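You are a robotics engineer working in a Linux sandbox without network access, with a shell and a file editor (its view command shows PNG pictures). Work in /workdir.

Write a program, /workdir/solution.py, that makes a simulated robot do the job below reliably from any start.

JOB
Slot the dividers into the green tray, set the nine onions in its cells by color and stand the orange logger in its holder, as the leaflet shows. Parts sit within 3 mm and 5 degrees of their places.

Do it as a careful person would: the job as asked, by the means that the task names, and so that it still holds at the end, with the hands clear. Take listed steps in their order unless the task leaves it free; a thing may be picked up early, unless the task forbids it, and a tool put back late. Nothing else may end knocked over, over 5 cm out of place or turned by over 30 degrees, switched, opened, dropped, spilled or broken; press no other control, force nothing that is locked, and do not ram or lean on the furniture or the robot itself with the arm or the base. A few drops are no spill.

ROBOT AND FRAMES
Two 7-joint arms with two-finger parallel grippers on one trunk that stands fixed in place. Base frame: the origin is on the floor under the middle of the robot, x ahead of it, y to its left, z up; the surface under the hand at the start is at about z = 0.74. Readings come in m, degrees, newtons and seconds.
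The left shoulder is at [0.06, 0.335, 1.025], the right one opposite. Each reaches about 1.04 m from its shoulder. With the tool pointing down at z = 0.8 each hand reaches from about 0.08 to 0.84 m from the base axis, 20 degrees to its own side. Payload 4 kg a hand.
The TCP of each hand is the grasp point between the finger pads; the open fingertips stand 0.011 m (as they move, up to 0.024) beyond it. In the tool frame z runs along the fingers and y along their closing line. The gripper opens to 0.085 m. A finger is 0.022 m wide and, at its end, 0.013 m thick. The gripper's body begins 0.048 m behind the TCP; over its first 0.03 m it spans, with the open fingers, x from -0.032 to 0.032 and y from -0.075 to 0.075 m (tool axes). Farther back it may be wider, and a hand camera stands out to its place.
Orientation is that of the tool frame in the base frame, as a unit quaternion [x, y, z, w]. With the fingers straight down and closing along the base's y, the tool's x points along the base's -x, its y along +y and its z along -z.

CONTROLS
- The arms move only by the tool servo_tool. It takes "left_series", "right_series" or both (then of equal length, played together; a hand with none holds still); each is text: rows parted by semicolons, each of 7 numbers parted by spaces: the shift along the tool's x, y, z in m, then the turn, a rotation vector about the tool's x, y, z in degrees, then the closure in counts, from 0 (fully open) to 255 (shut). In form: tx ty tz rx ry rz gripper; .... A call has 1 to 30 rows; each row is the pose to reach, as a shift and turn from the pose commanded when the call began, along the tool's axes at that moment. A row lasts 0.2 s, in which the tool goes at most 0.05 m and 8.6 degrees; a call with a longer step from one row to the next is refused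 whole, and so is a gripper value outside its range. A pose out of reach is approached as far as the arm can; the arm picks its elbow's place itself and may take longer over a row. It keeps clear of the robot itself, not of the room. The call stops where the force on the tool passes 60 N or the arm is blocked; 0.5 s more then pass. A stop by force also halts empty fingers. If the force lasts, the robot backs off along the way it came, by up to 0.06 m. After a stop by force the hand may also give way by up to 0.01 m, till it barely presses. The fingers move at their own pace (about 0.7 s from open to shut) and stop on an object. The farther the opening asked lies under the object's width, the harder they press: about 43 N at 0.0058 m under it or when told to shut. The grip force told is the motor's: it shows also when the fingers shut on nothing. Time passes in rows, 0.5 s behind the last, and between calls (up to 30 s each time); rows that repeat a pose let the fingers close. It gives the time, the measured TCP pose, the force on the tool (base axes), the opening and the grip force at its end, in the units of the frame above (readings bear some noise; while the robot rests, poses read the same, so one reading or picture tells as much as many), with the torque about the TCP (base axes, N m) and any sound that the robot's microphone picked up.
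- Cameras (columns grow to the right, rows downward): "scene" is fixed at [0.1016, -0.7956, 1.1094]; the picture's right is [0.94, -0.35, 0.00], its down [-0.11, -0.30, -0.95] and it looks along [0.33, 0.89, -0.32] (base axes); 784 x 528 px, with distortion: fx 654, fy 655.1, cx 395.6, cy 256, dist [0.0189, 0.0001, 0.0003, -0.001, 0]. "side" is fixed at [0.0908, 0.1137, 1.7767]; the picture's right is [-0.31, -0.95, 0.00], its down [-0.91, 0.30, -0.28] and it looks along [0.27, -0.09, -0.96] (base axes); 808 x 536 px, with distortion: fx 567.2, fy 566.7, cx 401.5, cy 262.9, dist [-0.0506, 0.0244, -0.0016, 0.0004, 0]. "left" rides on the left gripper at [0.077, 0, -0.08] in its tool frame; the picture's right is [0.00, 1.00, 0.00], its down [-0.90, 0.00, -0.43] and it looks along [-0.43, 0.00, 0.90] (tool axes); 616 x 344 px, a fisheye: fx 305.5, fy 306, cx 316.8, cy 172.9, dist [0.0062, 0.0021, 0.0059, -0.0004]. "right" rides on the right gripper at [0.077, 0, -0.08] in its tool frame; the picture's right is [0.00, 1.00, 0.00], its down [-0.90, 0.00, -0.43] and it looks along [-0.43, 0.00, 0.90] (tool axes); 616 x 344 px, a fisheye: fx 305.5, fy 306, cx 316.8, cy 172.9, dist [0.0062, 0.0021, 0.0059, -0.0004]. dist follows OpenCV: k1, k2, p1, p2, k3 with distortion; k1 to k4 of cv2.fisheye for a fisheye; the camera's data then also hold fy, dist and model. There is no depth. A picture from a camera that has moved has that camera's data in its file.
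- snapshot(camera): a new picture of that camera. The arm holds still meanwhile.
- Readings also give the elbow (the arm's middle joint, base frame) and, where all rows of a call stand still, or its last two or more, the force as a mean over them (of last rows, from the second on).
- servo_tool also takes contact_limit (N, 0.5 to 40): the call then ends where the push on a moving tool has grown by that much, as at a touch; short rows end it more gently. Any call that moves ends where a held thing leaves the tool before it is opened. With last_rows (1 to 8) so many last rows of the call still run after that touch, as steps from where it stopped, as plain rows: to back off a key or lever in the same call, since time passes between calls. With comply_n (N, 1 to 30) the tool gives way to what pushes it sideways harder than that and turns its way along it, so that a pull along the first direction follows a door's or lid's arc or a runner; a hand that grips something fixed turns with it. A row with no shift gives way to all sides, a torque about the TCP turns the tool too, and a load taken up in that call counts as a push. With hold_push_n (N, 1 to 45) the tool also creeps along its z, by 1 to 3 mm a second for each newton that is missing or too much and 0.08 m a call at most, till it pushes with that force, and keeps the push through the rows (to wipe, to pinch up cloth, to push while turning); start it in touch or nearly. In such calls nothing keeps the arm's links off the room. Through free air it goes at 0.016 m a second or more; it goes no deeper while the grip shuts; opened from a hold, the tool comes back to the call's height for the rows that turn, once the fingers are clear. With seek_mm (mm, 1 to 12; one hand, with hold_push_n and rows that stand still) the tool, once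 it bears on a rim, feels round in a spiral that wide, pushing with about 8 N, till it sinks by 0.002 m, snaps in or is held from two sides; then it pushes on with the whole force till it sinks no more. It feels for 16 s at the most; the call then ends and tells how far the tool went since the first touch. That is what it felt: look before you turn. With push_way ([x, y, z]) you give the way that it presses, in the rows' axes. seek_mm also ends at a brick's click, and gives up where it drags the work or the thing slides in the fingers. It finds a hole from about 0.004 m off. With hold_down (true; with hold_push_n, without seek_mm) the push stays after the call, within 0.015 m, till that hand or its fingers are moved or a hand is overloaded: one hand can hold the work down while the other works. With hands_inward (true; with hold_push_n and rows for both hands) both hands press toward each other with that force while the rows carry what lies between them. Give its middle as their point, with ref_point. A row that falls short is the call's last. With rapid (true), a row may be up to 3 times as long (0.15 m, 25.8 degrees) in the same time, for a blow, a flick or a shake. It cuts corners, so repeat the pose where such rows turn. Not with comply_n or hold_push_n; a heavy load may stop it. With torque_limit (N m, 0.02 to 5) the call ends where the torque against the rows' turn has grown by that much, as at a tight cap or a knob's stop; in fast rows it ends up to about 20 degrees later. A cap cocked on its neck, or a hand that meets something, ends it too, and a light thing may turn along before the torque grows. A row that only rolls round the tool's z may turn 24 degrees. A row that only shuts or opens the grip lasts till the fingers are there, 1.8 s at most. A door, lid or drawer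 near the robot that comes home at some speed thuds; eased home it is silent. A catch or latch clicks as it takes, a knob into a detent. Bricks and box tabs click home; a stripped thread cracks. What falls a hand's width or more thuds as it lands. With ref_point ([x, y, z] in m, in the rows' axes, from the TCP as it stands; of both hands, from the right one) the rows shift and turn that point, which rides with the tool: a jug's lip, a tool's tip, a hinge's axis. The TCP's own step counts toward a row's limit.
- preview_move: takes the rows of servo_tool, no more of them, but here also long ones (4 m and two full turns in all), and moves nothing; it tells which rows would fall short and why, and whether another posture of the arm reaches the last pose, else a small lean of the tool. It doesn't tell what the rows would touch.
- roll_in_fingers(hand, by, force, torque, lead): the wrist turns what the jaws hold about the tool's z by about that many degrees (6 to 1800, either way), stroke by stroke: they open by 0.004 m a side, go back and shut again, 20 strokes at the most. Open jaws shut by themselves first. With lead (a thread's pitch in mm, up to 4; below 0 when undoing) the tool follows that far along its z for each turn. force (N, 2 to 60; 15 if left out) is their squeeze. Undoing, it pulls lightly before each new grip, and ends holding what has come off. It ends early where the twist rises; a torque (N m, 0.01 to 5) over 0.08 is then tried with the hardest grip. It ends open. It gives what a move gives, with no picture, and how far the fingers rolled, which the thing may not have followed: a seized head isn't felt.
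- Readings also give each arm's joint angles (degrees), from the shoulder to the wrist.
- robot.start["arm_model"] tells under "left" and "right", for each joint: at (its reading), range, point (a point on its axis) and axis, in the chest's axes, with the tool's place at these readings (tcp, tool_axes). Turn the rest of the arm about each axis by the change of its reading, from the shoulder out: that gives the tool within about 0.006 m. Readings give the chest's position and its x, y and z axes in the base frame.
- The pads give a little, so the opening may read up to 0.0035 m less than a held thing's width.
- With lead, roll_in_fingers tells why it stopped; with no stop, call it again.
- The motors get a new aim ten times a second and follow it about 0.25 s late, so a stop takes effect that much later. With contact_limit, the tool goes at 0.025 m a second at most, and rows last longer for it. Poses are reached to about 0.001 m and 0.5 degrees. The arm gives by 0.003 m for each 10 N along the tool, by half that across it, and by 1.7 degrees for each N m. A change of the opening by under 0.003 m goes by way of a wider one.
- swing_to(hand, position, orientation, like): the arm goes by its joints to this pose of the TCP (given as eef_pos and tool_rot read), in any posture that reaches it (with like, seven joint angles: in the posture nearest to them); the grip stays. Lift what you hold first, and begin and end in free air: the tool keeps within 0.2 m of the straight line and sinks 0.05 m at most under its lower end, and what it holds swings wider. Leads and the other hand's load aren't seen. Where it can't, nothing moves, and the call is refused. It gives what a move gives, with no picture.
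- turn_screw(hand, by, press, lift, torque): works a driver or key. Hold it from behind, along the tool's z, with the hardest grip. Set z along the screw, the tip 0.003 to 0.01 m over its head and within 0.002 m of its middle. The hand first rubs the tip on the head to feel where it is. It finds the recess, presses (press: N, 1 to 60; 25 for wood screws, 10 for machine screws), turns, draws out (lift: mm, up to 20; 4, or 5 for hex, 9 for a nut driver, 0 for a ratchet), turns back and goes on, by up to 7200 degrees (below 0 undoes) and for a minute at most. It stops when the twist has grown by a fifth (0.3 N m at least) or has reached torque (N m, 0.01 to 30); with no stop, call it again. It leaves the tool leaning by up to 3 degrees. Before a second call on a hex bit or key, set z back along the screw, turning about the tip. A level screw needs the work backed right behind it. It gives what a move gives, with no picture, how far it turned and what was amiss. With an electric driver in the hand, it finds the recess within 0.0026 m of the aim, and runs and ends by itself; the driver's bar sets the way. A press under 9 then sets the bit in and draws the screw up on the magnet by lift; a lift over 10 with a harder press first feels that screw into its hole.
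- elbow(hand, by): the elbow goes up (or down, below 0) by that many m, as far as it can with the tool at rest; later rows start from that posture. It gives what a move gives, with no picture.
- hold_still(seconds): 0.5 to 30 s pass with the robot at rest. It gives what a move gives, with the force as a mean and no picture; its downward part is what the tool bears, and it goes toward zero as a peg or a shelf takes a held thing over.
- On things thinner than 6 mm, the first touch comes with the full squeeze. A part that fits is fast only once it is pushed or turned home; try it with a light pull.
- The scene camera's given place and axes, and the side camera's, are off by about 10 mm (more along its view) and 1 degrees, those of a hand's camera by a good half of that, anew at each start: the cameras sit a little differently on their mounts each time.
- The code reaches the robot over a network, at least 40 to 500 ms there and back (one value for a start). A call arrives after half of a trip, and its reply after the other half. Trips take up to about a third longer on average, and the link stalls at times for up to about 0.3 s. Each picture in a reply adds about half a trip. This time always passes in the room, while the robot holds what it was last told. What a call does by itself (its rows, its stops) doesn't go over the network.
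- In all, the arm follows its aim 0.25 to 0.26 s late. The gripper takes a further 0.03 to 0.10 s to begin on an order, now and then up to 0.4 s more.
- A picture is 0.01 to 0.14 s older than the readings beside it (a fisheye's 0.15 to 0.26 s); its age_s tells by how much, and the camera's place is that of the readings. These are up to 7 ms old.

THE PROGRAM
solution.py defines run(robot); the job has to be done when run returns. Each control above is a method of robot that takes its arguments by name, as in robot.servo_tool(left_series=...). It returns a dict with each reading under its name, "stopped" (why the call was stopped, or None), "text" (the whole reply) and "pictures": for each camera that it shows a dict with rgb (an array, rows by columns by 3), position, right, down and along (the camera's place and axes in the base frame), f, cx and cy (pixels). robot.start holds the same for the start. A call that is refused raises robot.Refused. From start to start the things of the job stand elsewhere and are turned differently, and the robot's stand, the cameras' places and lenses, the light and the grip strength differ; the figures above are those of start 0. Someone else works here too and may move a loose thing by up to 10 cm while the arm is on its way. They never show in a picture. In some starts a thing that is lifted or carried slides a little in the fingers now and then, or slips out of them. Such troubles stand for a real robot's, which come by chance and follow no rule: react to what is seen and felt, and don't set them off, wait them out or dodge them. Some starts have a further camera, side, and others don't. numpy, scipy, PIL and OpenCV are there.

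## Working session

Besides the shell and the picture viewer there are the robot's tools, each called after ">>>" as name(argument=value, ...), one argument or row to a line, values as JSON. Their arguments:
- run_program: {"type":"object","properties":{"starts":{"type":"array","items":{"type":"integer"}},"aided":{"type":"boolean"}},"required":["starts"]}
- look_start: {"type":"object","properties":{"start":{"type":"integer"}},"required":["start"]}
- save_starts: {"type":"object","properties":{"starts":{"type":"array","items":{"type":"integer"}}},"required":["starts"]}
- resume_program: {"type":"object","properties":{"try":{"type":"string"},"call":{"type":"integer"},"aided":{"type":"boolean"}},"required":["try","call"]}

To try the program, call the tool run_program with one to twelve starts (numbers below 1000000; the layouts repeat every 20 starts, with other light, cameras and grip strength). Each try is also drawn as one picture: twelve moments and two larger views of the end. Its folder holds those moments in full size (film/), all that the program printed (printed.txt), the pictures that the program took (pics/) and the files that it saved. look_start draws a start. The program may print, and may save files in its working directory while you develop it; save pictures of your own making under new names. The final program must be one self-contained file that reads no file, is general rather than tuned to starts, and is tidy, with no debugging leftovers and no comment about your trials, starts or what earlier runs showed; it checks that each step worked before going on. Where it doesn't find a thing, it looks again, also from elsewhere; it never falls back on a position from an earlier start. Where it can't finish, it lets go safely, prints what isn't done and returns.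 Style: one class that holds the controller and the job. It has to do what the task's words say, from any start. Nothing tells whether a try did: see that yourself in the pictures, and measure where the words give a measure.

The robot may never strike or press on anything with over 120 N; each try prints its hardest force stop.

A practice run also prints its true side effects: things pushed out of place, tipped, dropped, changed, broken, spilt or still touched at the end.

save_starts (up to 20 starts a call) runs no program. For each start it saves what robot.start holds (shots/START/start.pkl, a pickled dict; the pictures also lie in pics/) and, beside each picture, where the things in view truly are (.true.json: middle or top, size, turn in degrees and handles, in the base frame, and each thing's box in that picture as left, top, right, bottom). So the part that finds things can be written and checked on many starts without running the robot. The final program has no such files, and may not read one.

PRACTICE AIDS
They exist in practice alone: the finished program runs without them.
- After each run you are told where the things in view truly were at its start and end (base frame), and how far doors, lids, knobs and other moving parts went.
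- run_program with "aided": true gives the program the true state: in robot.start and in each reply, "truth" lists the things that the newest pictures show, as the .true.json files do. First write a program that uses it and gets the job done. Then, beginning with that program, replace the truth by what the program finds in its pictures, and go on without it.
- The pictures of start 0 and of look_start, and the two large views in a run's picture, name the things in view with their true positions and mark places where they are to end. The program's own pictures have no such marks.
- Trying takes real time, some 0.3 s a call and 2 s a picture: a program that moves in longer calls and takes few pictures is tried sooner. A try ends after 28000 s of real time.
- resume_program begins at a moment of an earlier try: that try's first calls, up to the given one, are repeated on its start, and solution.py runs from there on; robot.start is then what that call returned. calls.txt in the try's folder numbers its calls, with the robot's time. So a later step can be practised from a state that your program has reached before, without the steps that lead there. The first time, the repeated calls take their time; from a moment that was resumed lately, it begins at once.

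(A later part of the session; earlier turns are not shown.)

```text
move left [0.526 0.346 0.925] err mm [ 48.1 -28.3 -21.5] deg [-2.28  3.8  -8.78] F [0.0, 0.6, -0.3] 0.085 None clock 41.6 J [128.5, -79.9, 71.4, 120.3, 98.5, 84.0, -63.2] [240.0, -110.0]
move left [0.32 0.45 1.05] err mm [ 77.    7.5 -14.3] deg [-2.3   3.67 -8.84] F [0.6, 0.5, -0.3] 0.085 None clock 43.9 J [106.9, -53.2, 70.9, 97.3, 46.4, 102.6, -26.4] [210.0, -200.0]
move right [0.4451 0.1054 0.942 ] err mm [-0.1  0.8 -0.7] deg [-0.02  0.15  0.28] F [0.5, -0.9, 0.5] 0.0851 None clock 48.0 J [11.8, 50.4, -50.9, 70.9, 13.6, 65.7, 71.1] [280.0, -130.0]
move right [0.3891 0.1118 0.9355] err mm [-1.  -0.9  0.9] deg [ 0.28 -0.16  0.22] F [-0.2, -0.4, 0.3] 0.0851 None clock 50.7 J [40.8, 32.5, -19.6, 86.2, 13.5, 53.2, -10.0] [220.0, -220.0]
move right [0.3595 0.0717 0.8686] err mm [ 0.4 -0.6  0.3] deg [ 0.03  0.29 -0.06] F [0.0, 0.6, 0.0] 0.0851 None clock 52.5 J [49.8, 25.6, -3.7, 122.6, 26.0, 2.1, -24.9] [260.0, -260.0]
move right [0.3664 0.1634 0.942 ] err mm [-0.2  0.7 -1.2] deg [-0.02  0.02 -0.01] F [0.1, -0.4, 0.1] 0.0851 None clock 55.2 J [88.6, 42.8, 33.5, 73.9, 2.8, 63.8, -81.0] [50.0, -290.0]
move right [ 0.385 -0.092  0.961] err mm [-1.3  1.5  0.4] deg [0.23 0.34 0.11] F [-0.7, -0.3, -0.3] 0.0851 None clock 57.7 J [53.6, 18.4, 23.0, 102.1, -8.4, 61.3, -27.4] [210.0, -220.0]
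move right [ 0.385 -0.092  0.881] err mm [-2.2 -0.1  0.3] deg [ 0.16  0.   -0.16] F [0.5, -0.3, 0.0] 0.0851 None clock 60.9 J [66.3, 28.3, 42.4, 110.5, -24.7, 50.4, -101.3] [110.0, -360.0]
move right [ 0.4   -0.188  0.881] err mm [-0.2  2.1 -1.1] deg [ 0.32  0.   -0.  ] F [1.0, 0.1, -0.3] 0.0851 None clock 62.4 J [54.5, 24.9, 43.0, 116.4, -23.4, 47.3, -88.0] [130.0, -360.0]

start 25: the program ran to its end; ended at 63 s after 40 calls; force stops 0; side effects: none; picture: runs/005_start25/film.png
truly, at the start (base frame, m): trial tray middle [0.355, 0.16, 0.758], turned -87.0 degrees; white divider middle [0.347, 0.425, 0.766], turned -15.0 degrees; blue divider middle [0.366, 0.495, 0.766], turned -15.0 degrees; white divider middle [0.337, 0.39, 0.766], turned -15.0 degrees; blue divider middle [0.356, 0.46, 0.766], turned -15.0 degrees; humidity logger middle [0.517, 0.303, 0.769], turned -17.0 degrees; small white onion middle [0.39, -0.137, 0.761], turned -139.0 degrees; small brown onion middle [0.459, -0.283, 0.762], turned -126.0 degrees; small red onion middle [0.269, -0.075, 0.761], turned 150.0 degrees; small brown onion middle [0.452, -0.041, 0.762], turned 4.0 degrees; small red onion middle [0.285, -0.338, 0.761], turned 90.0 degrees; small white onion middle [0.548, -0.144, 0.761], turned 127.0 degrees; small red onion middle [0.359, -0.28, 0.761], turned -7.0 degrees; small white onion middle [0.357, -0.042, 0.761], turned -83.0 degrees; small brown onion middle [0.301, -0.208, 0.762], turned 74.0 degrees; leaflet middle [0.732, 0.26, 0.873], turned -101.0 degrees
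truly, at the end (base frame, m): trial tray middle [0.355, 0.16, 0.758], turned -87.0 degrees; white divider middle [0.347, 0.425, 0.766], turned -15.0 degrees; blue divider middle [0.366, 0.495, 0.766], turned -15.0 degrees; white divider middle [0.337, 0.39, 0.766], turned -15.0 degrees; blue divider middle [0.356, 0.46, 0.766], turned -15.0 degrees; humidity logger middle [0.517, 0.303, 0.769], turned -17.0 degrees; small white onion middle [0.39, -0.137, 0.761], turned -139.0 degrees; small brown onion middle [0.459, -0.283, 0.762], turned -126.0 degrees; small red onion middle [0.269, -0.075, 0.761], turned 150.0 degrees; small brown onion middle [0.452, -0.041, 0.762], turned 4.0 degrees; small red onion middle [0.285, -0.338, 0.761], turned 90.0 degrees; small white onion middle [0.548, -0.144, 0.761], turned 127.0 degrees; small red onion middle [0.359, -0.28, 0.761], turned -7.0 degrees; small white onion middle [0.357, -0.042, 0.761], turned -83.0 degrees; small brown onion middle [0.301, -0.208, 0.762], turned 74.0 degrees; wooden comb stand middle [0.352, 0.443, 0.75], turned -105.0 degrees
truly, parts that move: brown mailer left inner wall turns from 90 (shut) to 0 (open) degrees: 0 at the start, 0 to 0 on the way, 0 at the end
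 -5.4, 148.8, 145.4, -9.2, 8.8, 22.6] [180.0, -200.0]
move left [0.381  0.221  0.9436] err mm [  7.1 -16.4  14.1] deg [ 2.59  2.31 -6.51] F [0.7, 0.2, -0.2] 0.0851 None clock 28.1 J [167.5, -13.1, 140.0, 113.1, 15.1, 56.7, -41.0] [280.0, -130.0]
move left [0.3054 0.1801 0.942 ] err mm [ 2.9 -7.6 14.9] deg [ 2.31  2.61 -6.63] F [-0.1, 0.7, 0.0] 0.0851 None clock 31.0 J [175.0, -27.2, 99.8, 121.7, 46.3, 79.4, -143.1] [330.0, -30.0]
move left [0.3453 0.4442 0.9405] err mm [ 30.8 -13.9  23. ] deg [ 2.45  2.5  -6.35] F [-0.5, 0.6, 0.1] 0.0851 None clock 34.0 J [110.8, -76.6, 47.1, 123.0, 62.2, 108.0, -42.7] [220.0, -220.0]
move left [0.356  0.4593 0.8815] err mm [ 32.1 -12.9  23.4] deg [ 2.69  2.66 -6.52] F [0.5, -0.2, -1.1] 0.0851 None clock 37.3 J [109.6, -77.2, 70.5, 108.0, 57.4, 101.9, 65.8] [110.0, -310.0]
move left [0.46  0.303 0.925] err mm [ 15.5 -24.9  12.6] deg [ 2.43  2.66 -6.57] F [0.6, 0.1, 0.5] 0.0851 None clock 41.0 J [127.0, -15.7, 110.1, 134.7, 72.6, 20.4, -70.3] [260.0, -170.0]
move left [0.32 0.45 1.05] err mm [ 38.6 -16.2  26.7] deg [ 2.52  2.41 -6.65] F [-0.7, 0.2, -0.4] 0.0851 None clock 43.7 J [93.8, -32.4, 73.4, 100.5, 32.5, 93.0, -16.7] [220.0, -190.0]
move right [0.4258 0.1819 0.942 ] err mm [-1.5  0.2 -1.2] deg [ 0.26 -0.06  0.09] F [-0.3, -0.2, 0.1] 0.0852 None clock 48.0 J [29.1, 50.3, -31.3, 59.8, -1.2, 69.5, 80.3] [280.0, -120.0]
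move right [0.3694 0.1829 0.9355] err mm [ 0.5 -0.1  0.4] deg [ 0.27 -0.01 -0.03] F [0.6, -0.1, 0.2] 0.0852 None clock 50.7 J [57.4, 37.2, -2.3, 75.2, 1.6, 57.5, -0.7] [210.0, -210.0]
move right [0.3438 0.1401 0.8686] err mm [-0.8 -1.7 -0.2] deg [-0.1   0.21  0.07] F [-0.1, -0.5, -0.4] 0.0852 None clock 52.6 J [57.2, 29.7, -1.7, 114.2, 3.2, 6.3, -2.3] [250.0, -250.0]
move right [0.3419 0.232  0.942 ] err mm [-1.5 -0.4 -0.2] deg [-0.1  -0.3   0.02] F [-0.3, -0.1, -0.6] 0.0852 None clock 55.8 J [92.8, 50.0, 39.8, 61.8, -5.1, 69.7, -75.4] [10.0, -280.0]
move right [ 0.357 -0.042  0.961] err mm [-0.1 -0.9 -1.6] deg [ 0.23  0.   -0.  ] F [-0.2, 0.7, -0.2] 0.0852 None clock 58.1 J [68.0, 20.6, 32.8, 101.0, -12.6, 61.9, -30.9] [200.0, -280.0]
move right [ 0.357 -0.042  0.881] err mm [-0.1  0.6 -0.4] deg [-0.16 -0.    0.08] F [0.3, 0.9, 0.1] 0.0852 None clock 61.3 J [79.1, 32.7, 51.3, 108.2, -31.1, 54.3, -103.1] [100.0, -360.0]
move right [ 0.39  -0.137  0.881] err mm [-1.2  0.3 -0.2] deg [-0.16 -0.    0.16] F [0.0, 0.8, -0.1] 0.0852 None clock 62.8 J [67.9, 29.1, 52.7, 114.2, -29.8, 51.1, -89.1] [120.0, -360.0]

start 26: the program ran to its end; ended at 63 s after 40 calls; force stops 0; side effects: none; picture: runs/005_start26/film.png
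truly, at the start (base frame, m): trial tray middle [0.365, 0.18, 0.758], turned -87.0 degrees; white divider middle [0.42, 0.439, 0.766], turned 8.0 degrees; blue divider middle [0.411, 0.51, 0.766], turned 8.0 degrees; white divider middle [0.425, 0.403, 0.766], turned 8.0 degrees; blue divider middle [0.415, 0.475, 0.766], turned 8.0 degrees; humidity logger middle [0.553, 0.277, 0.769], turned -110.0 degrees; small white onion middle [0.393, -0.129, 0.761], turned -15.0 degrees; small brown onion middle [0.498, -0.188, 0.762], turned -122.0 degrees; small red onion middle [0.259, -0.013, 0.761], turned 148.0 degrees; small brown onion middle [0.575, 0.077, 0.762], turned 51.0 degrees; small red onion middle [0.264, -0.276, 0.761], turned -19.0 degrees; small white onion middle [0.528, -0.015, 0.761], turned -178.0 degrees; small red onion middle [0.431, -0.27, 0.761], turned 27.0 degrees; small white onion middle [0.426, -0.039, 0.761], turned 149.0 degrees; small brown onion middle [0.298, -0.101, 0.762], turned 24.0 degrees; wooden comb stand middle [0.418, 0.457, 0.75], turned -82.0 degrees
truly, at the end (base frame, m): trial tray middle [0.365, 0.18, 0.758], turned -87.0 degrees; white divider middle [0.42, 0.439, 0.766], turned 8.0 degrees; blue divider middle [0.411, 0.51, 0.766], turned 8.0 degrees; white divider middle [0.425, 0.403, 0.766], turned 8.0 degrees; blue divider middle [0.415, 0.475, 0.766], turned 8.0 degrees; humidity logger middle [0.553, 0.277, 0.769], turned -110.0 degrees; small white onion middle [0.393, -0.129, 0.761], turned -15.0 degrees; small brown onion middle [0.498, -0.188, 0.762], turned -122.0 degrees; small red onion middle [0.259, -0.013, 0.761], turned 148.0 degrees; small brown onion middle [0.575, 0.077, 0.762], turned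 51.0 degrees; small red onion middle [0.264, -0.276, 0.761], turned -19.0 degrees; small white onion middle [0.528, -0.015, 0.761], turned -178.0 degrees; small red onion middle [0.431, -0.27, 0.761], turned 27.0 degrees; small white onion middle [0.426, -0.039, 0.761], turned 149.0 degrees; small brown onion middle [0.298, -0.101, 0.762], turned 24.0 degrees; wooden comb stand middle [0.418, 0.457, 0.75], turned -82.0 degrees
truly, parts that move: brown mailer left inner wall turns from 90 (shut) to 0 (open) degrees: 0 at the start, 0 to 0 on the way, 0 at the end
153.3, 145.2, -11.3, 8.8, 24.7] [170.0, -200.0]
move left [0.3881 0.2419 0.9436] err mm [  8.5 -18.   11.6] deg [ 2.34  2.59 -6.78] F [-0.2, -0.2, -0.5] 0.0853 None clock 28.2 J [167.7, -12.9, 144.6, 113.0, 13.9, 56.1, -39.5] [280.0, -140.0]
move left [0.3153 0.1962 0.942 ] err mm [  3.1 -11.4  13.7] deg [ 2.55  2.46 -6.57] F [-0.4, 0.4, 0.5] 0.0853 None clock 31.0 J [175.6, -23.1, 107.7, 121.3, 44.1, 75.5, -139.4] [340.0, -30.0]
move left [0.4114 0.4559 0.9405] err mm [ 35.9 -20.   18.2] deg [ 2.19  2.64 -6.65] F [-0.5, 0.4, -0.4] 0.0853 None clock 33.9 J [111.1, -64.1, 66.6, 115.8, 68.1, 92.4, -54.7] [230.0, -180.0]
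move left [0.4153 0.4739 0.8815] err mm [ 31.6 -19.3  20.2] deg [ 2.49  2.47 -6.75] F [0.0, -0.4, 0.0] 0.0853 None clock 37.2 J [112.0, -79.3, 70.3, 102.3, 63.8, 100.0, 47.5] [130.0, -290.0]
move left [0.496 0.277 0.925] err mm [ 10.5 -29.6   8.9] deg [ 2.29  2.52 -6.5 ] F [0.3, 0.4, -0.3] 0.0853 None clock 40.6 J [135.0, -29.7, 103.3, 129.5, 83.0, 38.4, -82.4] [260.0, -130.0]
move left [0.32 0.45 1.05] err mm [ 35.7 -16.   20.3] deg [ 2.41  2.41 -6.65] F [-0.1, -0.3, 0.1] 0.0853 None clock 43.1 J [97.9, -39.8, 68.4, 101.7, 37.6, 97.6, -25.3] [220.0, -200.0]
move right [0.4357 0.2021 0.942 ] err mm [ 1.6 -0.2  1.7] deg [ 0.07 -0.    0.13] F [1.5, -0.2, -0.6] 0.0851 None clock 47.5 J [27.9, 56.4, -43.1, 51.5, 10.9, 74.4, 73.9] [270.0, -120.0]
move right [0.3794 0.2029 0.9355] err mm [0.3 0.9 0.6] deg [ 0.16 -0.07  0.01] F [-0.4, 0.5, 0.0] 0.0851 None clock 50.2 J [51.6, 41.2, -14.2, 69.0, 11.1, 60.9, -6.9] [200.0, -210.0]
move right [0.3539 0.16   0.8686] err mm [1.5 0.4 0.1] deg [-0.18 -0.09 -0.16] F [0.2, -0.2, 1.1] 0.0851 None clock 52.1 J [49.3, 32.8, -13.6, 109.1, 40.4, 11.3, -37.5] [240.0, -240.0]
move right [0.3517 0.252  0.942 ] err mm [ 1.5  0.1 -0.5] deg [ 0.06  0.16 -0.11] F [0.4, -0.8, -0.3] 0.0851 None clock 54.9 J [78.5, 50.1, 9.7, 53.4, 17.9, 74.6, -87.7] [100.0, -280.0]
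move right [ 0.393 -0.129  0.961] err mm [-0.4  0.9 -2.1] deg [ 0.11 -0.11 -0.23] F [0.2, -0.7, -0.1] 0.0851 None clock 57.8 J [32.6, 16.2, 2.1, 104.5, -0.7, 59.2, -30.5] [210.0, -280.0]
move right [ 0.393 -0.129  0.881] err mm [-0.6  0.4 -0.9] deg [-0.08  0.08 -0.32] F [-0.2, -0.3, -1.2] 0.0851 None clock 61.0 J [46.3, 23.8, 20.5, 112.1, -11.2, 46.1, -109.8] [120.0, -360.0]
move right [ 0.426 -0.039  0.881] err mm [-0.6 -1.2  0.6] deg [-0.08  0.08 -0.16] F [-0.1, -0.3, -0.5] 0.0851 None clock 62.6 J [51.3, 32.0, 19.5, 97.0, -12.7, 53.4, -117.0] [100.0, -360.0]

start 27: the program ran to its end; ended at 74 s after 40 calls; force stops 0; side effects: none; picture: runs/005_start27/film.png
truly, at the start (base frame, m): trial tray middle [0.538, 0.11, 0.758], turned -87.0 degrees; white divider middle [0.495, 0.366, 0.766], turned 5.0 degrees; blue divider middle [0.489, 0.438, 0.766], turned 5.0 degrees; white divider middle [0.499, 0.33, 0.766], turned 5.0 degrees; blue divider middle [0.492, 0.402, 0.766], turned 5.0 degrees; humidity logger middle [0.777, 0.331, 0.769], turned -133.0 degrees; small white onion middle [0.436, -0.218, 0.761], turned -118.0 degrees; small brown onion middle [0.574, -0.302, 0.762], turned -96.0 degrees; small red onion middle [0.38, -0.103, 0.761], turned -151.0 degrees; small brown onion middle [0.545, -0.09, 0.762], turned -8.0 degrees; small red onion middle [0.454, -0.402, 0.761], turned 169.0 degrees; small white onion middle [0.666, -0.153, 0.761], turned 176.0 degrees; small red onion middle [0.386, -0.313, 0.761], turned -26.0 degrees; small white onion middle [0.469, -0.108, 0.761], turned 65.0 degrees; small brown onion middle [0.356, -0.198, 0.762], turned 90.0 degrees; wooden comb stand middle [0.494, 0.384, 0.75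], turned -85.0 degrees
truly, at the end (base frame, m): trial tray middle [0.538, 0.11, 0.758], turned -87.0 degrees; white divider middle [0.495, 0.366, 0.766], turned 5.0 degrees; blue divider middle [0.489, 0.438, 0.766], turned 5.0 degrees; white divider middle [0.499, 0.33, 0.766], turned 5.0 degrees; blue divider middle [0.492, 0.402, 0.766], turned 5.0 degrees; humidity logger middle [0.777, 0.331, 0.769], turned -133.0 degrees; small white onion middle [0.436, -0.218, 0.761], turned -118.0 degrees; small brown onion middle [0.574, -0.302, 0.762], turned -96.0 degrees; small red onion middle [0.38, -0.103, 0.761], turned -151.0 degrees; small brown onion middle [0.545, -0.09, 0.762], turned -8.0 degrees; small red onion middle [0.454, -0.402, 0.761], turned 169.0 degrees; small white onion middle [0.666, -0.153, 0.761], turned 176.0 degrees; small red onion middle [0.386, -0.313, 0.761], turned -26.0 degrees; small white onion middle [0.469, -0.108, 0.761], turned 65.0 degrees; small brown onion middle [0.356, -0.198, 0.762], turned 90.0 degrees; driver module middle [0.414, 0.621, 0.764], turned -90.0 degrees
.7 J [175.1, -28.2, 148.9, 119.8, 52.9, 16.0, -45.7] [240.0, -130.0]
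move left [0.5606 0.172  0.9436] err mm [-0.2  1.5  0.7] deg [-0.09  0.23  0.14] F [-0.4, 0.4, 0.6] 0.0852 None clock 32.4 J [168.9, -38.2, 132.2, 84.9, 33.6, 67.3, -59.3] [260.0, -120.0]
move left [0.4883 0.1256 0.942 ] err mm [7.2 5.8 0.7] deg [-1.38  1.78 -4.2 ] F [-0.1, -0.5, 0.2] 0.0852 None clock 35.6 J [175.2, -57.4, 94.5, 94.5, 72.1, 101.5, -138.5] [310.0, -30.0]
move left [0.4873 0.3834 0.9405] err mm [24.8  6.6 -4.1] deg [-1.35  1.73 -4.13] F [-0.2, -0.1, 0.4] 0.0852 None clock 38.8 J [124.5, -74.5, 65.9, 109.2, 77.7, 98.8, -59.1] [230.0, -190.0]
move left [0.4922 0.4013 0.8815] err mm [24.   3.5 -7.4] deg [-1.42  1.8  -3.94] F [-0.2, -0.1, -1.5] 0.0852 None clock 42.7 J [123.1, -86.5, 69.5, 94.2, 70.8, 100.6, 46.1] [130.0, -290.0]
move left [0.72  0.331 0.925] err mm [ 19.  -12.7 -10.9] deg [-1.33  1.61 -3.79] F [-0.4, 0.5, 0.2] 0.0852 None clock 46.4 J [140.6, -78.6, 80.1, 90.4, 102.9, 76.7, -50.3] [220.0, -130.0]
move left [0.32 0.45 1.05] err mm [33.4 16.2 -4.5] deg [-1.26  1.38 -4.13] F [-0.6, 0.4, 0.3] 0.0852 None clock 50.1 J [97.8, -52.1, 63.4, 103.6, 44.2, 101.9, -31.7] [220.0, -200.0]
move right [0.6079 0.1154 0.942 ] err mm [ 0.9 -0.3  1.7] deg [-0.31 -0.05 -0.05] F [0.3, -0.4, 0.5] 0.0853 None clock 54.7 J [18.7, 67.6, -55.6, 27.7, 26.5, 87.6, 71.3] [260.0, -110.0]
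move right [0.554  0.1317 0.9355] err mm [-0.5  0.  -0.4] deg [ 0.08  0.04 -0.01] F [-0.7, -0.4, 0.0] 0.0853 None clock 58.1 J [30.5, 52.2, -32.9, 52.6, 28.0, 71.3, -13.5] [180.0, -200.0]
move right [0.5177 0.0974 0.8686] err mm [1.  1.9 0.9] deg [ 0.04  0.09 -0.09] F [-0.2, -0.2, -0.7] 0.0853 None clock 60.5 J [22.1, 41.9, -33.1, 97.4, 58.2, 24.7, -48.7] [230.0, -230.0]
move right [0.5409 0.1864 0.942 ] err mm [-0.4  1.1 -0.3] deg [0.25 0.27 0.15] F [0.1, -0.1, -0.3] 0.0853 None clock 63.9 J [53.9, 61.5, -15.8, 30.5, 38.5, 88.3, -88.9] [90.0, -270.0]
move right [ 0.436 -0.218  0.961] err mm [-2.9  1.8 -2.3] deg [ 0.   -0.23  0.11] F [-0.9, 0.1, 0.8] 0.0853 None clock 67.8 J [-11.9, 20.8, -38.3, 103.2, 14.7, 60.8, -31.8] [160.0, -260.0]
move right [ 0.436 -0.218  0.881] err mm [-0.7  1.4 -0.7] deg [-0.08  0.24  0.16] F [-0.2, -0.2, -0.2] 0.0853 None clock 71.2 J [6.7, 24.6, -13.3, 110.3, 7.6, 46.2, -114.0] [140.0, -350.0]
move right [ 0.469 -0.108  0.881] err mm [-1.2  0.9  0.7] deg [-0.16  0.32  0.32] F [0.9, 0.3, -0.4] 0.0853 None clock 73.3 J [19.4, 32.3, -13.7, 96.2, 9.1, 52.9, -126.3] [110.0, -350.0]

start 28: the program ran to its end; ended at 63 s after 40 calls; force stops 0; side effects: none; picture: runs/005_start28/film.png
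truly, at the start (base frame, m): trial tray middle [0.43, 0.117, 0.758], turned -90.0 degrees; white divider middle [0.352, 0.352, 0.766], turned -20.0 degrees; blue divider middle [0.377, 0.419, 0.766], turned -20.0 degrees; white divider middle [0.339, 0.318, 0.766], turned -20.0 degrees; blue divider middle [0.364, 0.386, 0.766], turned -20.0 degrees; humidity logger middle [0.507, 0.289, 0.769], turned 58.0 degrees; small white onion middle [0.352, -0.248, 0.761], turned -101.0 degrees; small brown onion middle [0.549, -0.205, 0.762], turned -102.0 degrees; small red onion middle [0.278, -0.111, 0.761], turned 161.0 degrees; small brown onion middle [0.5, -0.111, 0.762], turned 24.0 degrees; small red onion middle [0.316, -0.405, 0.761], turned 80.0 degrees; small white onion middle [0.465, -0.236, 0.761], turned 117.0 degrees; small red onion middle [0.547, -0.366, 0.761], turned 140.0 degrees; small white onion middle [0.368, -0.105, 0.761], turned 121.0 degrees; small brown onion middle [0.275, -0.209, 0.762], turned 64.0 degrees; leaflet middle [0.735, -0.031, 0.873], turned -96.0 degrees
truly, at the end (base frame, m): trial tray middle [0.43, 0.117, 0.758], turned -90.0 degrees; white divider middle [0.352, 0.352, 0.766], turned -20.0 degrees; blue divider middle [0.377, 0.419, 0.766], turned -20.0 degrees; white divider middle [0.339, 0.318, 0.766], turned -20.0 degrees; blue divider middle [0.364, 0.386, 0.766], turned -20.0 degrees; humidity logger middle [0.507, 0.289, 0.769], turned 58.0 degrees; small white onion middle [0.352, -0.248, 0.761], turned -101.0 degrees; small brown onion middle [0.549, -0.205, 0.762], turned -102.0 degrees; small red onion middle [0.278, -0.111, 0.761], turned 161.0 degrees; small brown onion middle [0.5, -0.111, 0.762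], turned 24.0 degrees; small red onion middle [0.316, -0.405, 0.761], turned 80.0 degrees; small white onion middle [0.465, -0.236, 0.761], turned 117.0 degrees; small red onion middle [0.547, -0.366, 0.761], turned 140.0 degrees; small white onion middle [0.368, -0.105, 0.761], turned 121.0 degrees; small brown onion middle [0.275, -0.209, 0.762], turned 64.0 degrees; wooden comb stand middle [0.358, 0.369, 0.75], turned -110.0 degrees
 clock 25.9 J [176.5, -17.7, 149.0, 136.8, 70.1, 7.8, -64.4] [260.0, -110.0]
move left [0.4572 0.1773 0.9436] err mm [-0.   0.3  0.2] deg [-0.17 -0.21  0.08] F [-0.7, 0.1, 0.2] 0.0853 None clock 28.2 J [161.9, -26.6, 126.1, 105.1, 29.6, 58.0, -60.0] [280.0, -120.0]
move left [0.3813 0.137  0.942 ] err mm [6.3 3.6 0.2] deg [-1.07  1.59 -3.4 ] F [0.4, 0.3, 0.7] 0.0853 None clock 30.9 J [175.2, -46.2, 94.5, 112.2, 61.1, 91.8, -149.0] [320.0, -30.0]
move left [0.3519 0.371  0.9405] err mm [19.9  5.7 -3.8] deg [-1.09  1.46 -3.46] F [0.1, -0.3, 0.8] 0.0853 None clock 33.8 J [118.8, -81.4, 45.2, 129.1, 63.0, 107.2, -53.4] [230.0, -220.0]
move left [0.3639 0.385  0.8815] err mm [18.8  3.1 -3.3] deg [-0.94  1.3  -3.34] F [0.5, 0.5, 0.4] 0.0853 None clock 37.0 J [114.9, -84.4, 67.2, 114.6, 60.0, 100.1, 56.4] [120.0, -320.0]
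move left [0.45  0.289 0.925] err mm [14.4 -0.4 -3.3] deg [-0.92  1.28 -3.17] F [-0.5, 0.8, 0.5] 0.0853 None clock 41.2 J [124.3, -51.9, 78.1, 139.7, 92.4, 65.0, -93.4] [260.0, -80.0]
move left [0.32 0.45 1.05] err mm [27.1  7.5 -3.8] deg [-1.26  1.26 -3.21] F [-0.4, -0.4, 0.5] 0.0853 None clock 43.5 J [98.7, -53.4, 60.7, 104.9, 44.2, 103.2, -36.0] [220.0, -200.0]
move right [0.5018 0.1296 0.942 ] err mm [ 0.   0.7 -1.7] deg [-0.05 -0.13 -0.  ] F [-0.1, 0.3, -0.2] 0.085 None clock 47.5 J [14.2, 58.4, -55.8, 56.3, 22.1, 73.1, 67.5] [270.0, -120.0]
move right [0.4462 0.1387 0.9355] err mm [-0.4 -0.2  0. ] deg [ 0.28 -0.17  0.11] F [0.0, -0.2, -1.3] 0.085 None clock 50.2 J [36.6, 40.9, -26.2, 72.8, 20.4, 60.3, -13.4] [210.0, -210.0]
move right [0.4146 0.1001 0.8686] err mm [-0.6 -0.1 -0.5] deg [-0.1  -0.09  0.05] F [0.9, -0.4, 0.9] 0.085 None clock 52.0 J [38.1, 31.9, -17.0, 112.1, 51.9, 11.0, -48.4] [240.0, -240.0]
move right [0.426  0.1913 0.942 ] err mm [-0.4  0.1 -0.5] deg [ 0.18  0.14 -0.12] F [-0.3, 0.2, -0.5] 0.085 None clock 54.7 J [66.0, 47.8, -1.2, 58.0, 26.8, 74.2, -93.6] [120.0, -280.0]
move right [ 0.352 -0.248  0.961] err mm [-0.1 -0.9  0.4] deg [-0.    0.11  0.11] F [-0.2, -0.6, -0.3] 0.085 None clock 58.0 J [12.2, 5.7, -3.3, 117.6, 0.3, 56.8, -15.5] [160.0, -190.0]
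move right [ 0.352 -0.248  0.881] err mm [-0.1  0.3  0. ] deg [-0.08  0.08  0.08] F [0.2, -0.2, -0.2] 0.085 None clock 61.2 J [22.8, 14.1, 8.7, 126.3, -3.2, 39.9, -101.7] [160.0, -360.0]
move right [ 0.368 -0.105  0.881] err mm [ 0.1  0.3 -0.7] deg [-0.08  0.08  0.16] F [-0.2, -0.1, -1.1] 0.085 None clock 63.0 J [40.4, 22.5, 5.7, 112.9, -3.0, 44.9, -122.7] [120.0, -360.0]

start 29: the program ran to its end; ended at 64 s after 40 calls; force stops 0; side effects: none; picture: runs/005_start29/film.png
truly, at the start (base frame, m): trial tray middle [0.404, 0.114, 0.758], turned -171.0 degrees; white divider middle [0.422, 0.345, 0.766], turned 17.0 degrees; blue divider middle [0.401, 0.414, 0.766], turned 17.0 degrees; white divider middle [0.432, 0.31, 0.766], turned 17.0 degrees; blue divider middle [0.411, 0.379, 0.766], turned 17.0 degrees; humidity logger middle [0.589, 0.304, 0.769], turned 146.0 degrees; small white onion middle [0.391, -0.229, 0.761], turned -97.0 degrees; small brown onion middle [0.472, -0.234, 0.762], turned -108.0 degrees; small red onion middle [0.266, -0.108, 0.761], turned 147.0 degrees; small brown onion middle [0.474, -0.146, 0.762], turned 27.0 degrees; small red onion middle [0.326, -0.381, 0.761], turned -120.0 degrees; small white onion middle [0.639, -0.229, 0.761], turned 73.0 degrees; small red onion middle [0.406, -0.397, 0.761], turned 63.0 degrees; small white onion middle [0.361, -0.129, 0.761], turned 155.0 degrees; small brown onion middle [0.305, -0.214, 0.762], turned 66.0 degrees; leaflet middle [0.764, 0.116, 0.873], turned -91.0 degrees
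truly, at the end (base frame, m): trial tray middle [0.404, 0.114, 0.758], turned -171.0 degrees; white divider middle [0.422, 0.345, 0.766], turned 17.0 degrees; blue divider middle [0.401, 0.414, 0.766], turned 17.0 degrees; white divider middle [0.432, 0.31, 0.766], turned 17.0 degrees; blue divider middle [0.411, 0.379, 0.766], turned 17.0 degrees; humidity logger middle [0.589, 0.304, 0.769], turned 146.0 degrees; small white onion middle [0.391, -0.229, 0.761], turned -97.0 degrees; small brown onion middle [0.472, -0.234, 0.762], turned -108.0 degrees; small red onion middle [0.266, -0.108, 0.761], turned 147.0 degrees; small brown onion middle [0.474, -0.146, 0.762], turned 27.0 degrees; small red onion middle [0.326, -0.381, 0.761], turned -120.0 degrees; small white onion middle [0.639, -0.229, 0.761], turned 73.0 degrees; small red onion middle [0.406, -0.397, 0.761], turned 63.0 degrees; small white onion middle [0.361, -0.129, 0.761], turned 155.0 degrees; small brown onion middle [0.305, -0.214, 0.762], turned 66.0 degrees; wooden comb stand middle [0.417, 0.362, 0.75], turned -73.0 degrees
, -18.5, 143.0, 137.8, 79.7, 10.0, -74.3] [260.0, -100.0]
move left [0.4408 0.148  0.9436] err mm [-1.4  0.3 -0.4] deg [-0.09 -0.06 -0.22] F [1.1, 0.4, 0.4] 0.0853 None clock 29.8 J [164.4, -27.4, 122.9, 105.9, 31.2, 58.6, -61.6] [280.0, -120.0]
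move left [0.3619 0.1139 0.942 ] err mm [17.3  7.7 -0.1] deg [-2.25  3.82 -7.88] F [0.3, -0.2, 0.1] 0.0853 None clock 32.2 J [175.2, -46.5, 91.9, 113.2, 61.5, 89.8, -142.5] [320.0, -30.0]
move left [0.4103 0.3601 0.9405] err mm [ 49.   -2.  -12.5] deg [-2.06  3.67 -8.28] F [-0.7, -0.3, -0.1] 0.0853 None clock 34.8 J [124.5, -68.5, 68.5, 117.6, 71.2, 93.9, -76.1] [250.0, -170.0]
move left [0.4114 0.3786 0.8815] err mm [ 49.1  -3.9 -13.3] deg [-2.3   3.72 -8.19] F [-0.8, 0.5, 0.8] 0.0853 None clock 38.3 J [120.9, -88.8, 66.2, 107.1, 69.4, 99.9, 27.3] [150.0, -280.0]
move left [0.532 0.304 0.925] err mm [ 39.9 -18.9 -17.5] deg [-2.2   3.47 -8.27] F [0.1, -0.3, -0.2] 0.0853 None clock 41.3 J [132.8, -76.9, 73.3, 121.0, 98.8, 83.2, -69.4] [240.0, -110.0]
move left [0.32 0.45 1.05] err mm [ 71.   13.2 -10.2] deg [-1.95  3.44 -8.14] F [0.3, -0.6, 0.4] 0.0853 None clock 44.0 J [105.9, -53.9, 68.9, 97.6, 46.9, 104.1, -27.5] [210.0, -200.0]
move right [0.4818 0.1015 0.942 ] err mm [-0.1  0.9 -1.1] deg [ 0.12  0.06 -0.03] F [0.2, -0.2, 0.0] 0.0849 None clock 48.2 J [9.0, 55.5, -58.2, 65.6, 22.0, 69.1, 66.0] [280.0, -130.0]
move right [0.4263 0.1109 0.9355] err mm [-0.7  0.   0.2] deg [-0.02 -0.28 -0.11] F [-0.1, 0.2, 0.0] 0.0849 None clock 51.1 J [34.6, 36.7, -27.1, 80.9, 20.3, 56.6, -14.9] [210.0, -220.0]
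move right [0.3946 0.0723 0.8686] err mm [-0.5 -0.6  1. ] deg [ 0.05  0.05 -0.1 ] F [-1.0, 0.2, 0.3] 0.0849 None clock 53.1 J [44.7, 27.6, -6.9, 118.7, 37.1, 4.7, -35.7] [250.0, -250.0]
move right [0.4063 0.1635 0.942 ] err mm [-0.5  0.6 -0.5] deg [-0.06 -0.07 -0.07] F [0.2, 0.1, 0.6] 0.0849 None clock 56.0 J [76.0, 43.5, 17.2, 67.8, 14.3, 67.6, -88.5] [110.0, -290.0]
move right [ 0.361 -0.129  0.961] err mm [-1.   1.1 -0. ] deg [-0.11 -0.11  0.23] F [-0.4, -0.2, -0.1] 0.0849 None clock 58.7 J [40.1, 12.8, 7.6, 108.9, -1.9, 58.5, -31.5] [220.0, -220.0]
move right [ 0.361 -0.129  0.881] err mm [-0.8 -0.1 -0.7] deg [-0.08  0.24  0.08] F [0.3, -0.6, 0.7] 0.0849 None clock 61.9 J [51.8, 21.2, 23.7, 117.0, -12.0, 44.4, -110.7] [130.0, -360.0]
move right [ 0.391 -0.229  0.881] err mm [-0.2 -0.9  0.1] deg [-0.    0.16  0.16] F [-0.5, 0.2, -0.1] 0.0849 None clock 63.6 J [36.7, 19.5, 25.6, 119.7, -12.2, 43.4, -93.2] [150.0, -360.0]
```

```bash
cd /workdir; for s in 20 22; do head -16 runs/005_start$s/printed.txt | sed -E 's/ deg \[[^]]*\] F \[[^]]*\] [0-9.]+//; s/move //'; echo; done
```

```text
right [ 0.4366 -0.2796  1.0359] err mm [-0.4 -0.3  1. ] None clock 3.1 J [-40.6, 16.1, -46.1, 96.8, -3.6, 70.8, 87.0] [270.0, -160.0]
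right [ 0.38 -0.33  1.08] err mm [-0.3  0.1  1.6] None clock 6.4 J [-65.3, -28.1, -34.5, 121.9, -35.7, 58.6, 43.1] [260.0, -260.0]
left [0.4035 0.17   1.0728] err mm [ 0.1  0.3 -0.2] None clock 9.8 J [-4.2, 7.3, -19.3, 96.2, -12.7, 73.4, 78.0] [100.0, -250.0]
left [0.38 0.17 1.08] err mm [-0.2  0.2  0.1] None clock 13.1 J [-22.1, -15.9, -48.9, 115.5, 2.9, 48.2, -30.1] [230.0, -130.0]
left [0.45 0.17 1.08] err mm [ 0.2  0.4 -0.5] None clock 15.0 J [-43.6, -24.9, -65.4, 130.8, 12.2, 9.8, -41.5] [280.0, -170.0]
left [0.45 0.4  1.08] err mm [ 0.5  0.9 -1. ] None clock 19.6 J [105.2, -38.7, 96.6, 85.2, 13.4, 86.8, 83.7] [130.0, -290.0]
left [0.3565 0.1441 0.942 ] err mm [-1.2 -1.4 -1.5] None clock 22.4 J [137.3, -38.7, 101.3, 115.4, 16.1, 54.3, 75.2] [160.0, -290.0]
left [0.3527 0.0582 0.9436] err mm [ 0.9 -0.5 -1. ] None clock 24.9 J [175.4, -24.3, 123.1, 109.5, 22.0, 54.0, 15.2] [210.0, -190.0]
left [0.3584 0.112  0.872 ] err mm [-1.5 -0.5 -0.5] None clock 28.3 J [176.5, -17.1, 138.2, 141.0, 84.7, 10.4, -80.1] [260.0, -90.0]
left [0.4083 0.1327 0.9436] err mm [-2.3  1.5 -0.7] None clock 31.2 J [162.7, -26.6, 116.2, 110.1, 32.6, 58.0, -64.1] [280.0, -120.0]
left [0.3271 0.1047 0.942 ] err mm [23.7  8.8  1.2] None clock 33.7 J [175.2, -39.1, 94.5, 116.8, 57.0, 81.1, -135.4] [310.0, -40.0]
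left [0.3723 0.3755 0.9405] err mm [ 71.3  -5.1 -18.3] None clock 36.8 J [119.1, -77.3, 62.5, 116.3, 68.1, 96.3, -35.2] [210.0, -230.0]
left [0.3833 0.3904 0.8815] err mm [ 69.5 -10.3 -18.2] None clock 40.4 J [123.4, -84.0, 75.2, 98.8, 61.9, 100.9, 68.3] [110.0, -310.0]
left [0.471 0.33  0.925] err mm [ 59.4 -23.6 -22.3] None clock 44.5 J [121.5, -46.4, 97.8, 126.4, 84.7, 40.5, -64.7] [240.0, -240.0]
left [0.32 0.45 1.05] err mm [ 95.2   6.4 -15.8] None clock 47.0 J [108.2, -45.6, 83.0, 93.4, 41.0, 96.4, -15.0] [210.0, -200.0]
right [0.4463 0.0899 0.942 ] err mm [ 0.6 -0.3  0.2] None clock 51.3 J [8.0, 50.6, -54.8, 73.7, 16.4, 64.7, 68.6] [280.0, -130.0]

right [ 0.4226 -0.3053  1.0526] err mm [ 0.2 -0.1 -0.3] None clock 3.2 J [-52.8, 15.9, -56.1, 96.3, -1.8, 73.9, 88.1] [270.0, -160.0]
right [ 0.38 -0.33  1.08] err mm [ 1.  -0.3  0.5] None clock 6.6 J [-78.1, -32.3, -38.1, 121.8, -42.7, 65.2, 52.6] [260.0, -260.0]
left [0.4536 0.1506 1.0478] err mm [ 0.4  0.8 -0.8] None clock 10.3 J [-3.8, 15.9, -23.5, 91.0, -8.3, 69.7, 73.9] [170.0, -260.0]
left [0.38 0.17 1.08] err mm [0.1 0.5 0.6] None clock 13.7 J [-19.1, -14.9, -47.3, 115.4, 5.0, 48.5, -32.1] [230.0, -140.0]
left [0.45 0.17 1.08] err mm [-1.   0.4  0.3] None clock 16.0 J [-42.4, -24.3, -64.9, 130.7, 16.5, 10.5, -45.5] [280.0, -180.0]
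left [0.45 0.4  1.08] err mm [ 0.2  0.9 -2.4] None clock 20.8 J [104.9, -41.1, 92.9, 85.5, 16.5, 87.3, 80.5] [130.0, -290.0]
left [0.4448 0.0719 0.942 ] err mm [-1.3 -2.2  5.1] None clock 24.0 J [155.4, -48.5, 106.3, 95.3, 24.5, 62.9, 67.5] [140.0, -270.0]
left [ 0.44   -0.0139  0.9436] err mm [1.1 8.6 0.5] None clock 27.1 J [175.3, -57.3, 92.5, 90.2, 57.0, 80.6, -2.8] [180.0, -170.0]
left [0.4463 0.0398 0.872 ] err mm [ 4.2  6.5 -2. ] None clock 29.8 J [162.1, -48.2, 105.2, 123.2, 85.3, 42.3, -66.7] [240.0, -120.0]
left [0.4964 0.06   0.9436] err mm [ 6.5  3.1 -5. ] None clock 32.5 J [171.4, -48.3, 108.0, 88.4, 50.0, 74.1, -67.4] [260.0, -110.0]
left [0.4149 0.0329 0.942 ] err mm [47.1 20.8 -2.5] None clock 34.7 J [175.3, -53.4, 94.1, 98.4, 67.2, 85.6, -109.4] [280.0, -60.0]
left [0.4268 0.34   0.9405] err mm [168.9 -13.4 -44.6] None clock 37.7 J [140.6, -67.8, 89.4, 86.9, 70.1, 88.4, -59.9] [240.0, -160.0]
left [0.4218 0.3578 0.8815] err mm [165.6 -14.9 -45.8] None clock 41.5 J [136.5, -87.3, 77.7, 76.9, 70.2, 97.6, 39.8] [130.0, -270.0]
left [0.565 0.28  0.925] err mm [128.2 -64.9 -56.2] None clock 44.5 J [144.4, -81.4, 82.3, 89.3, 88.9, 70.8, -33.4] [200.0, -140.0]
left [0.32 0.45 1.05] err mm [246.3  31.3 -48.8] None clock 47.7 J [134.7, -60.3, 95.7, 57.6, 55.0, 110.1, 8.9] [170.0, -210.0]
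right [0.5323 0.0048 0.942 ] err mm [ 1.4  1.4 -1.4] None clock 51.8 J [-137.4, -47.1, -133.6, 71.8, -56.4, 85.6, 117.6] [300.0, -60.0]
```

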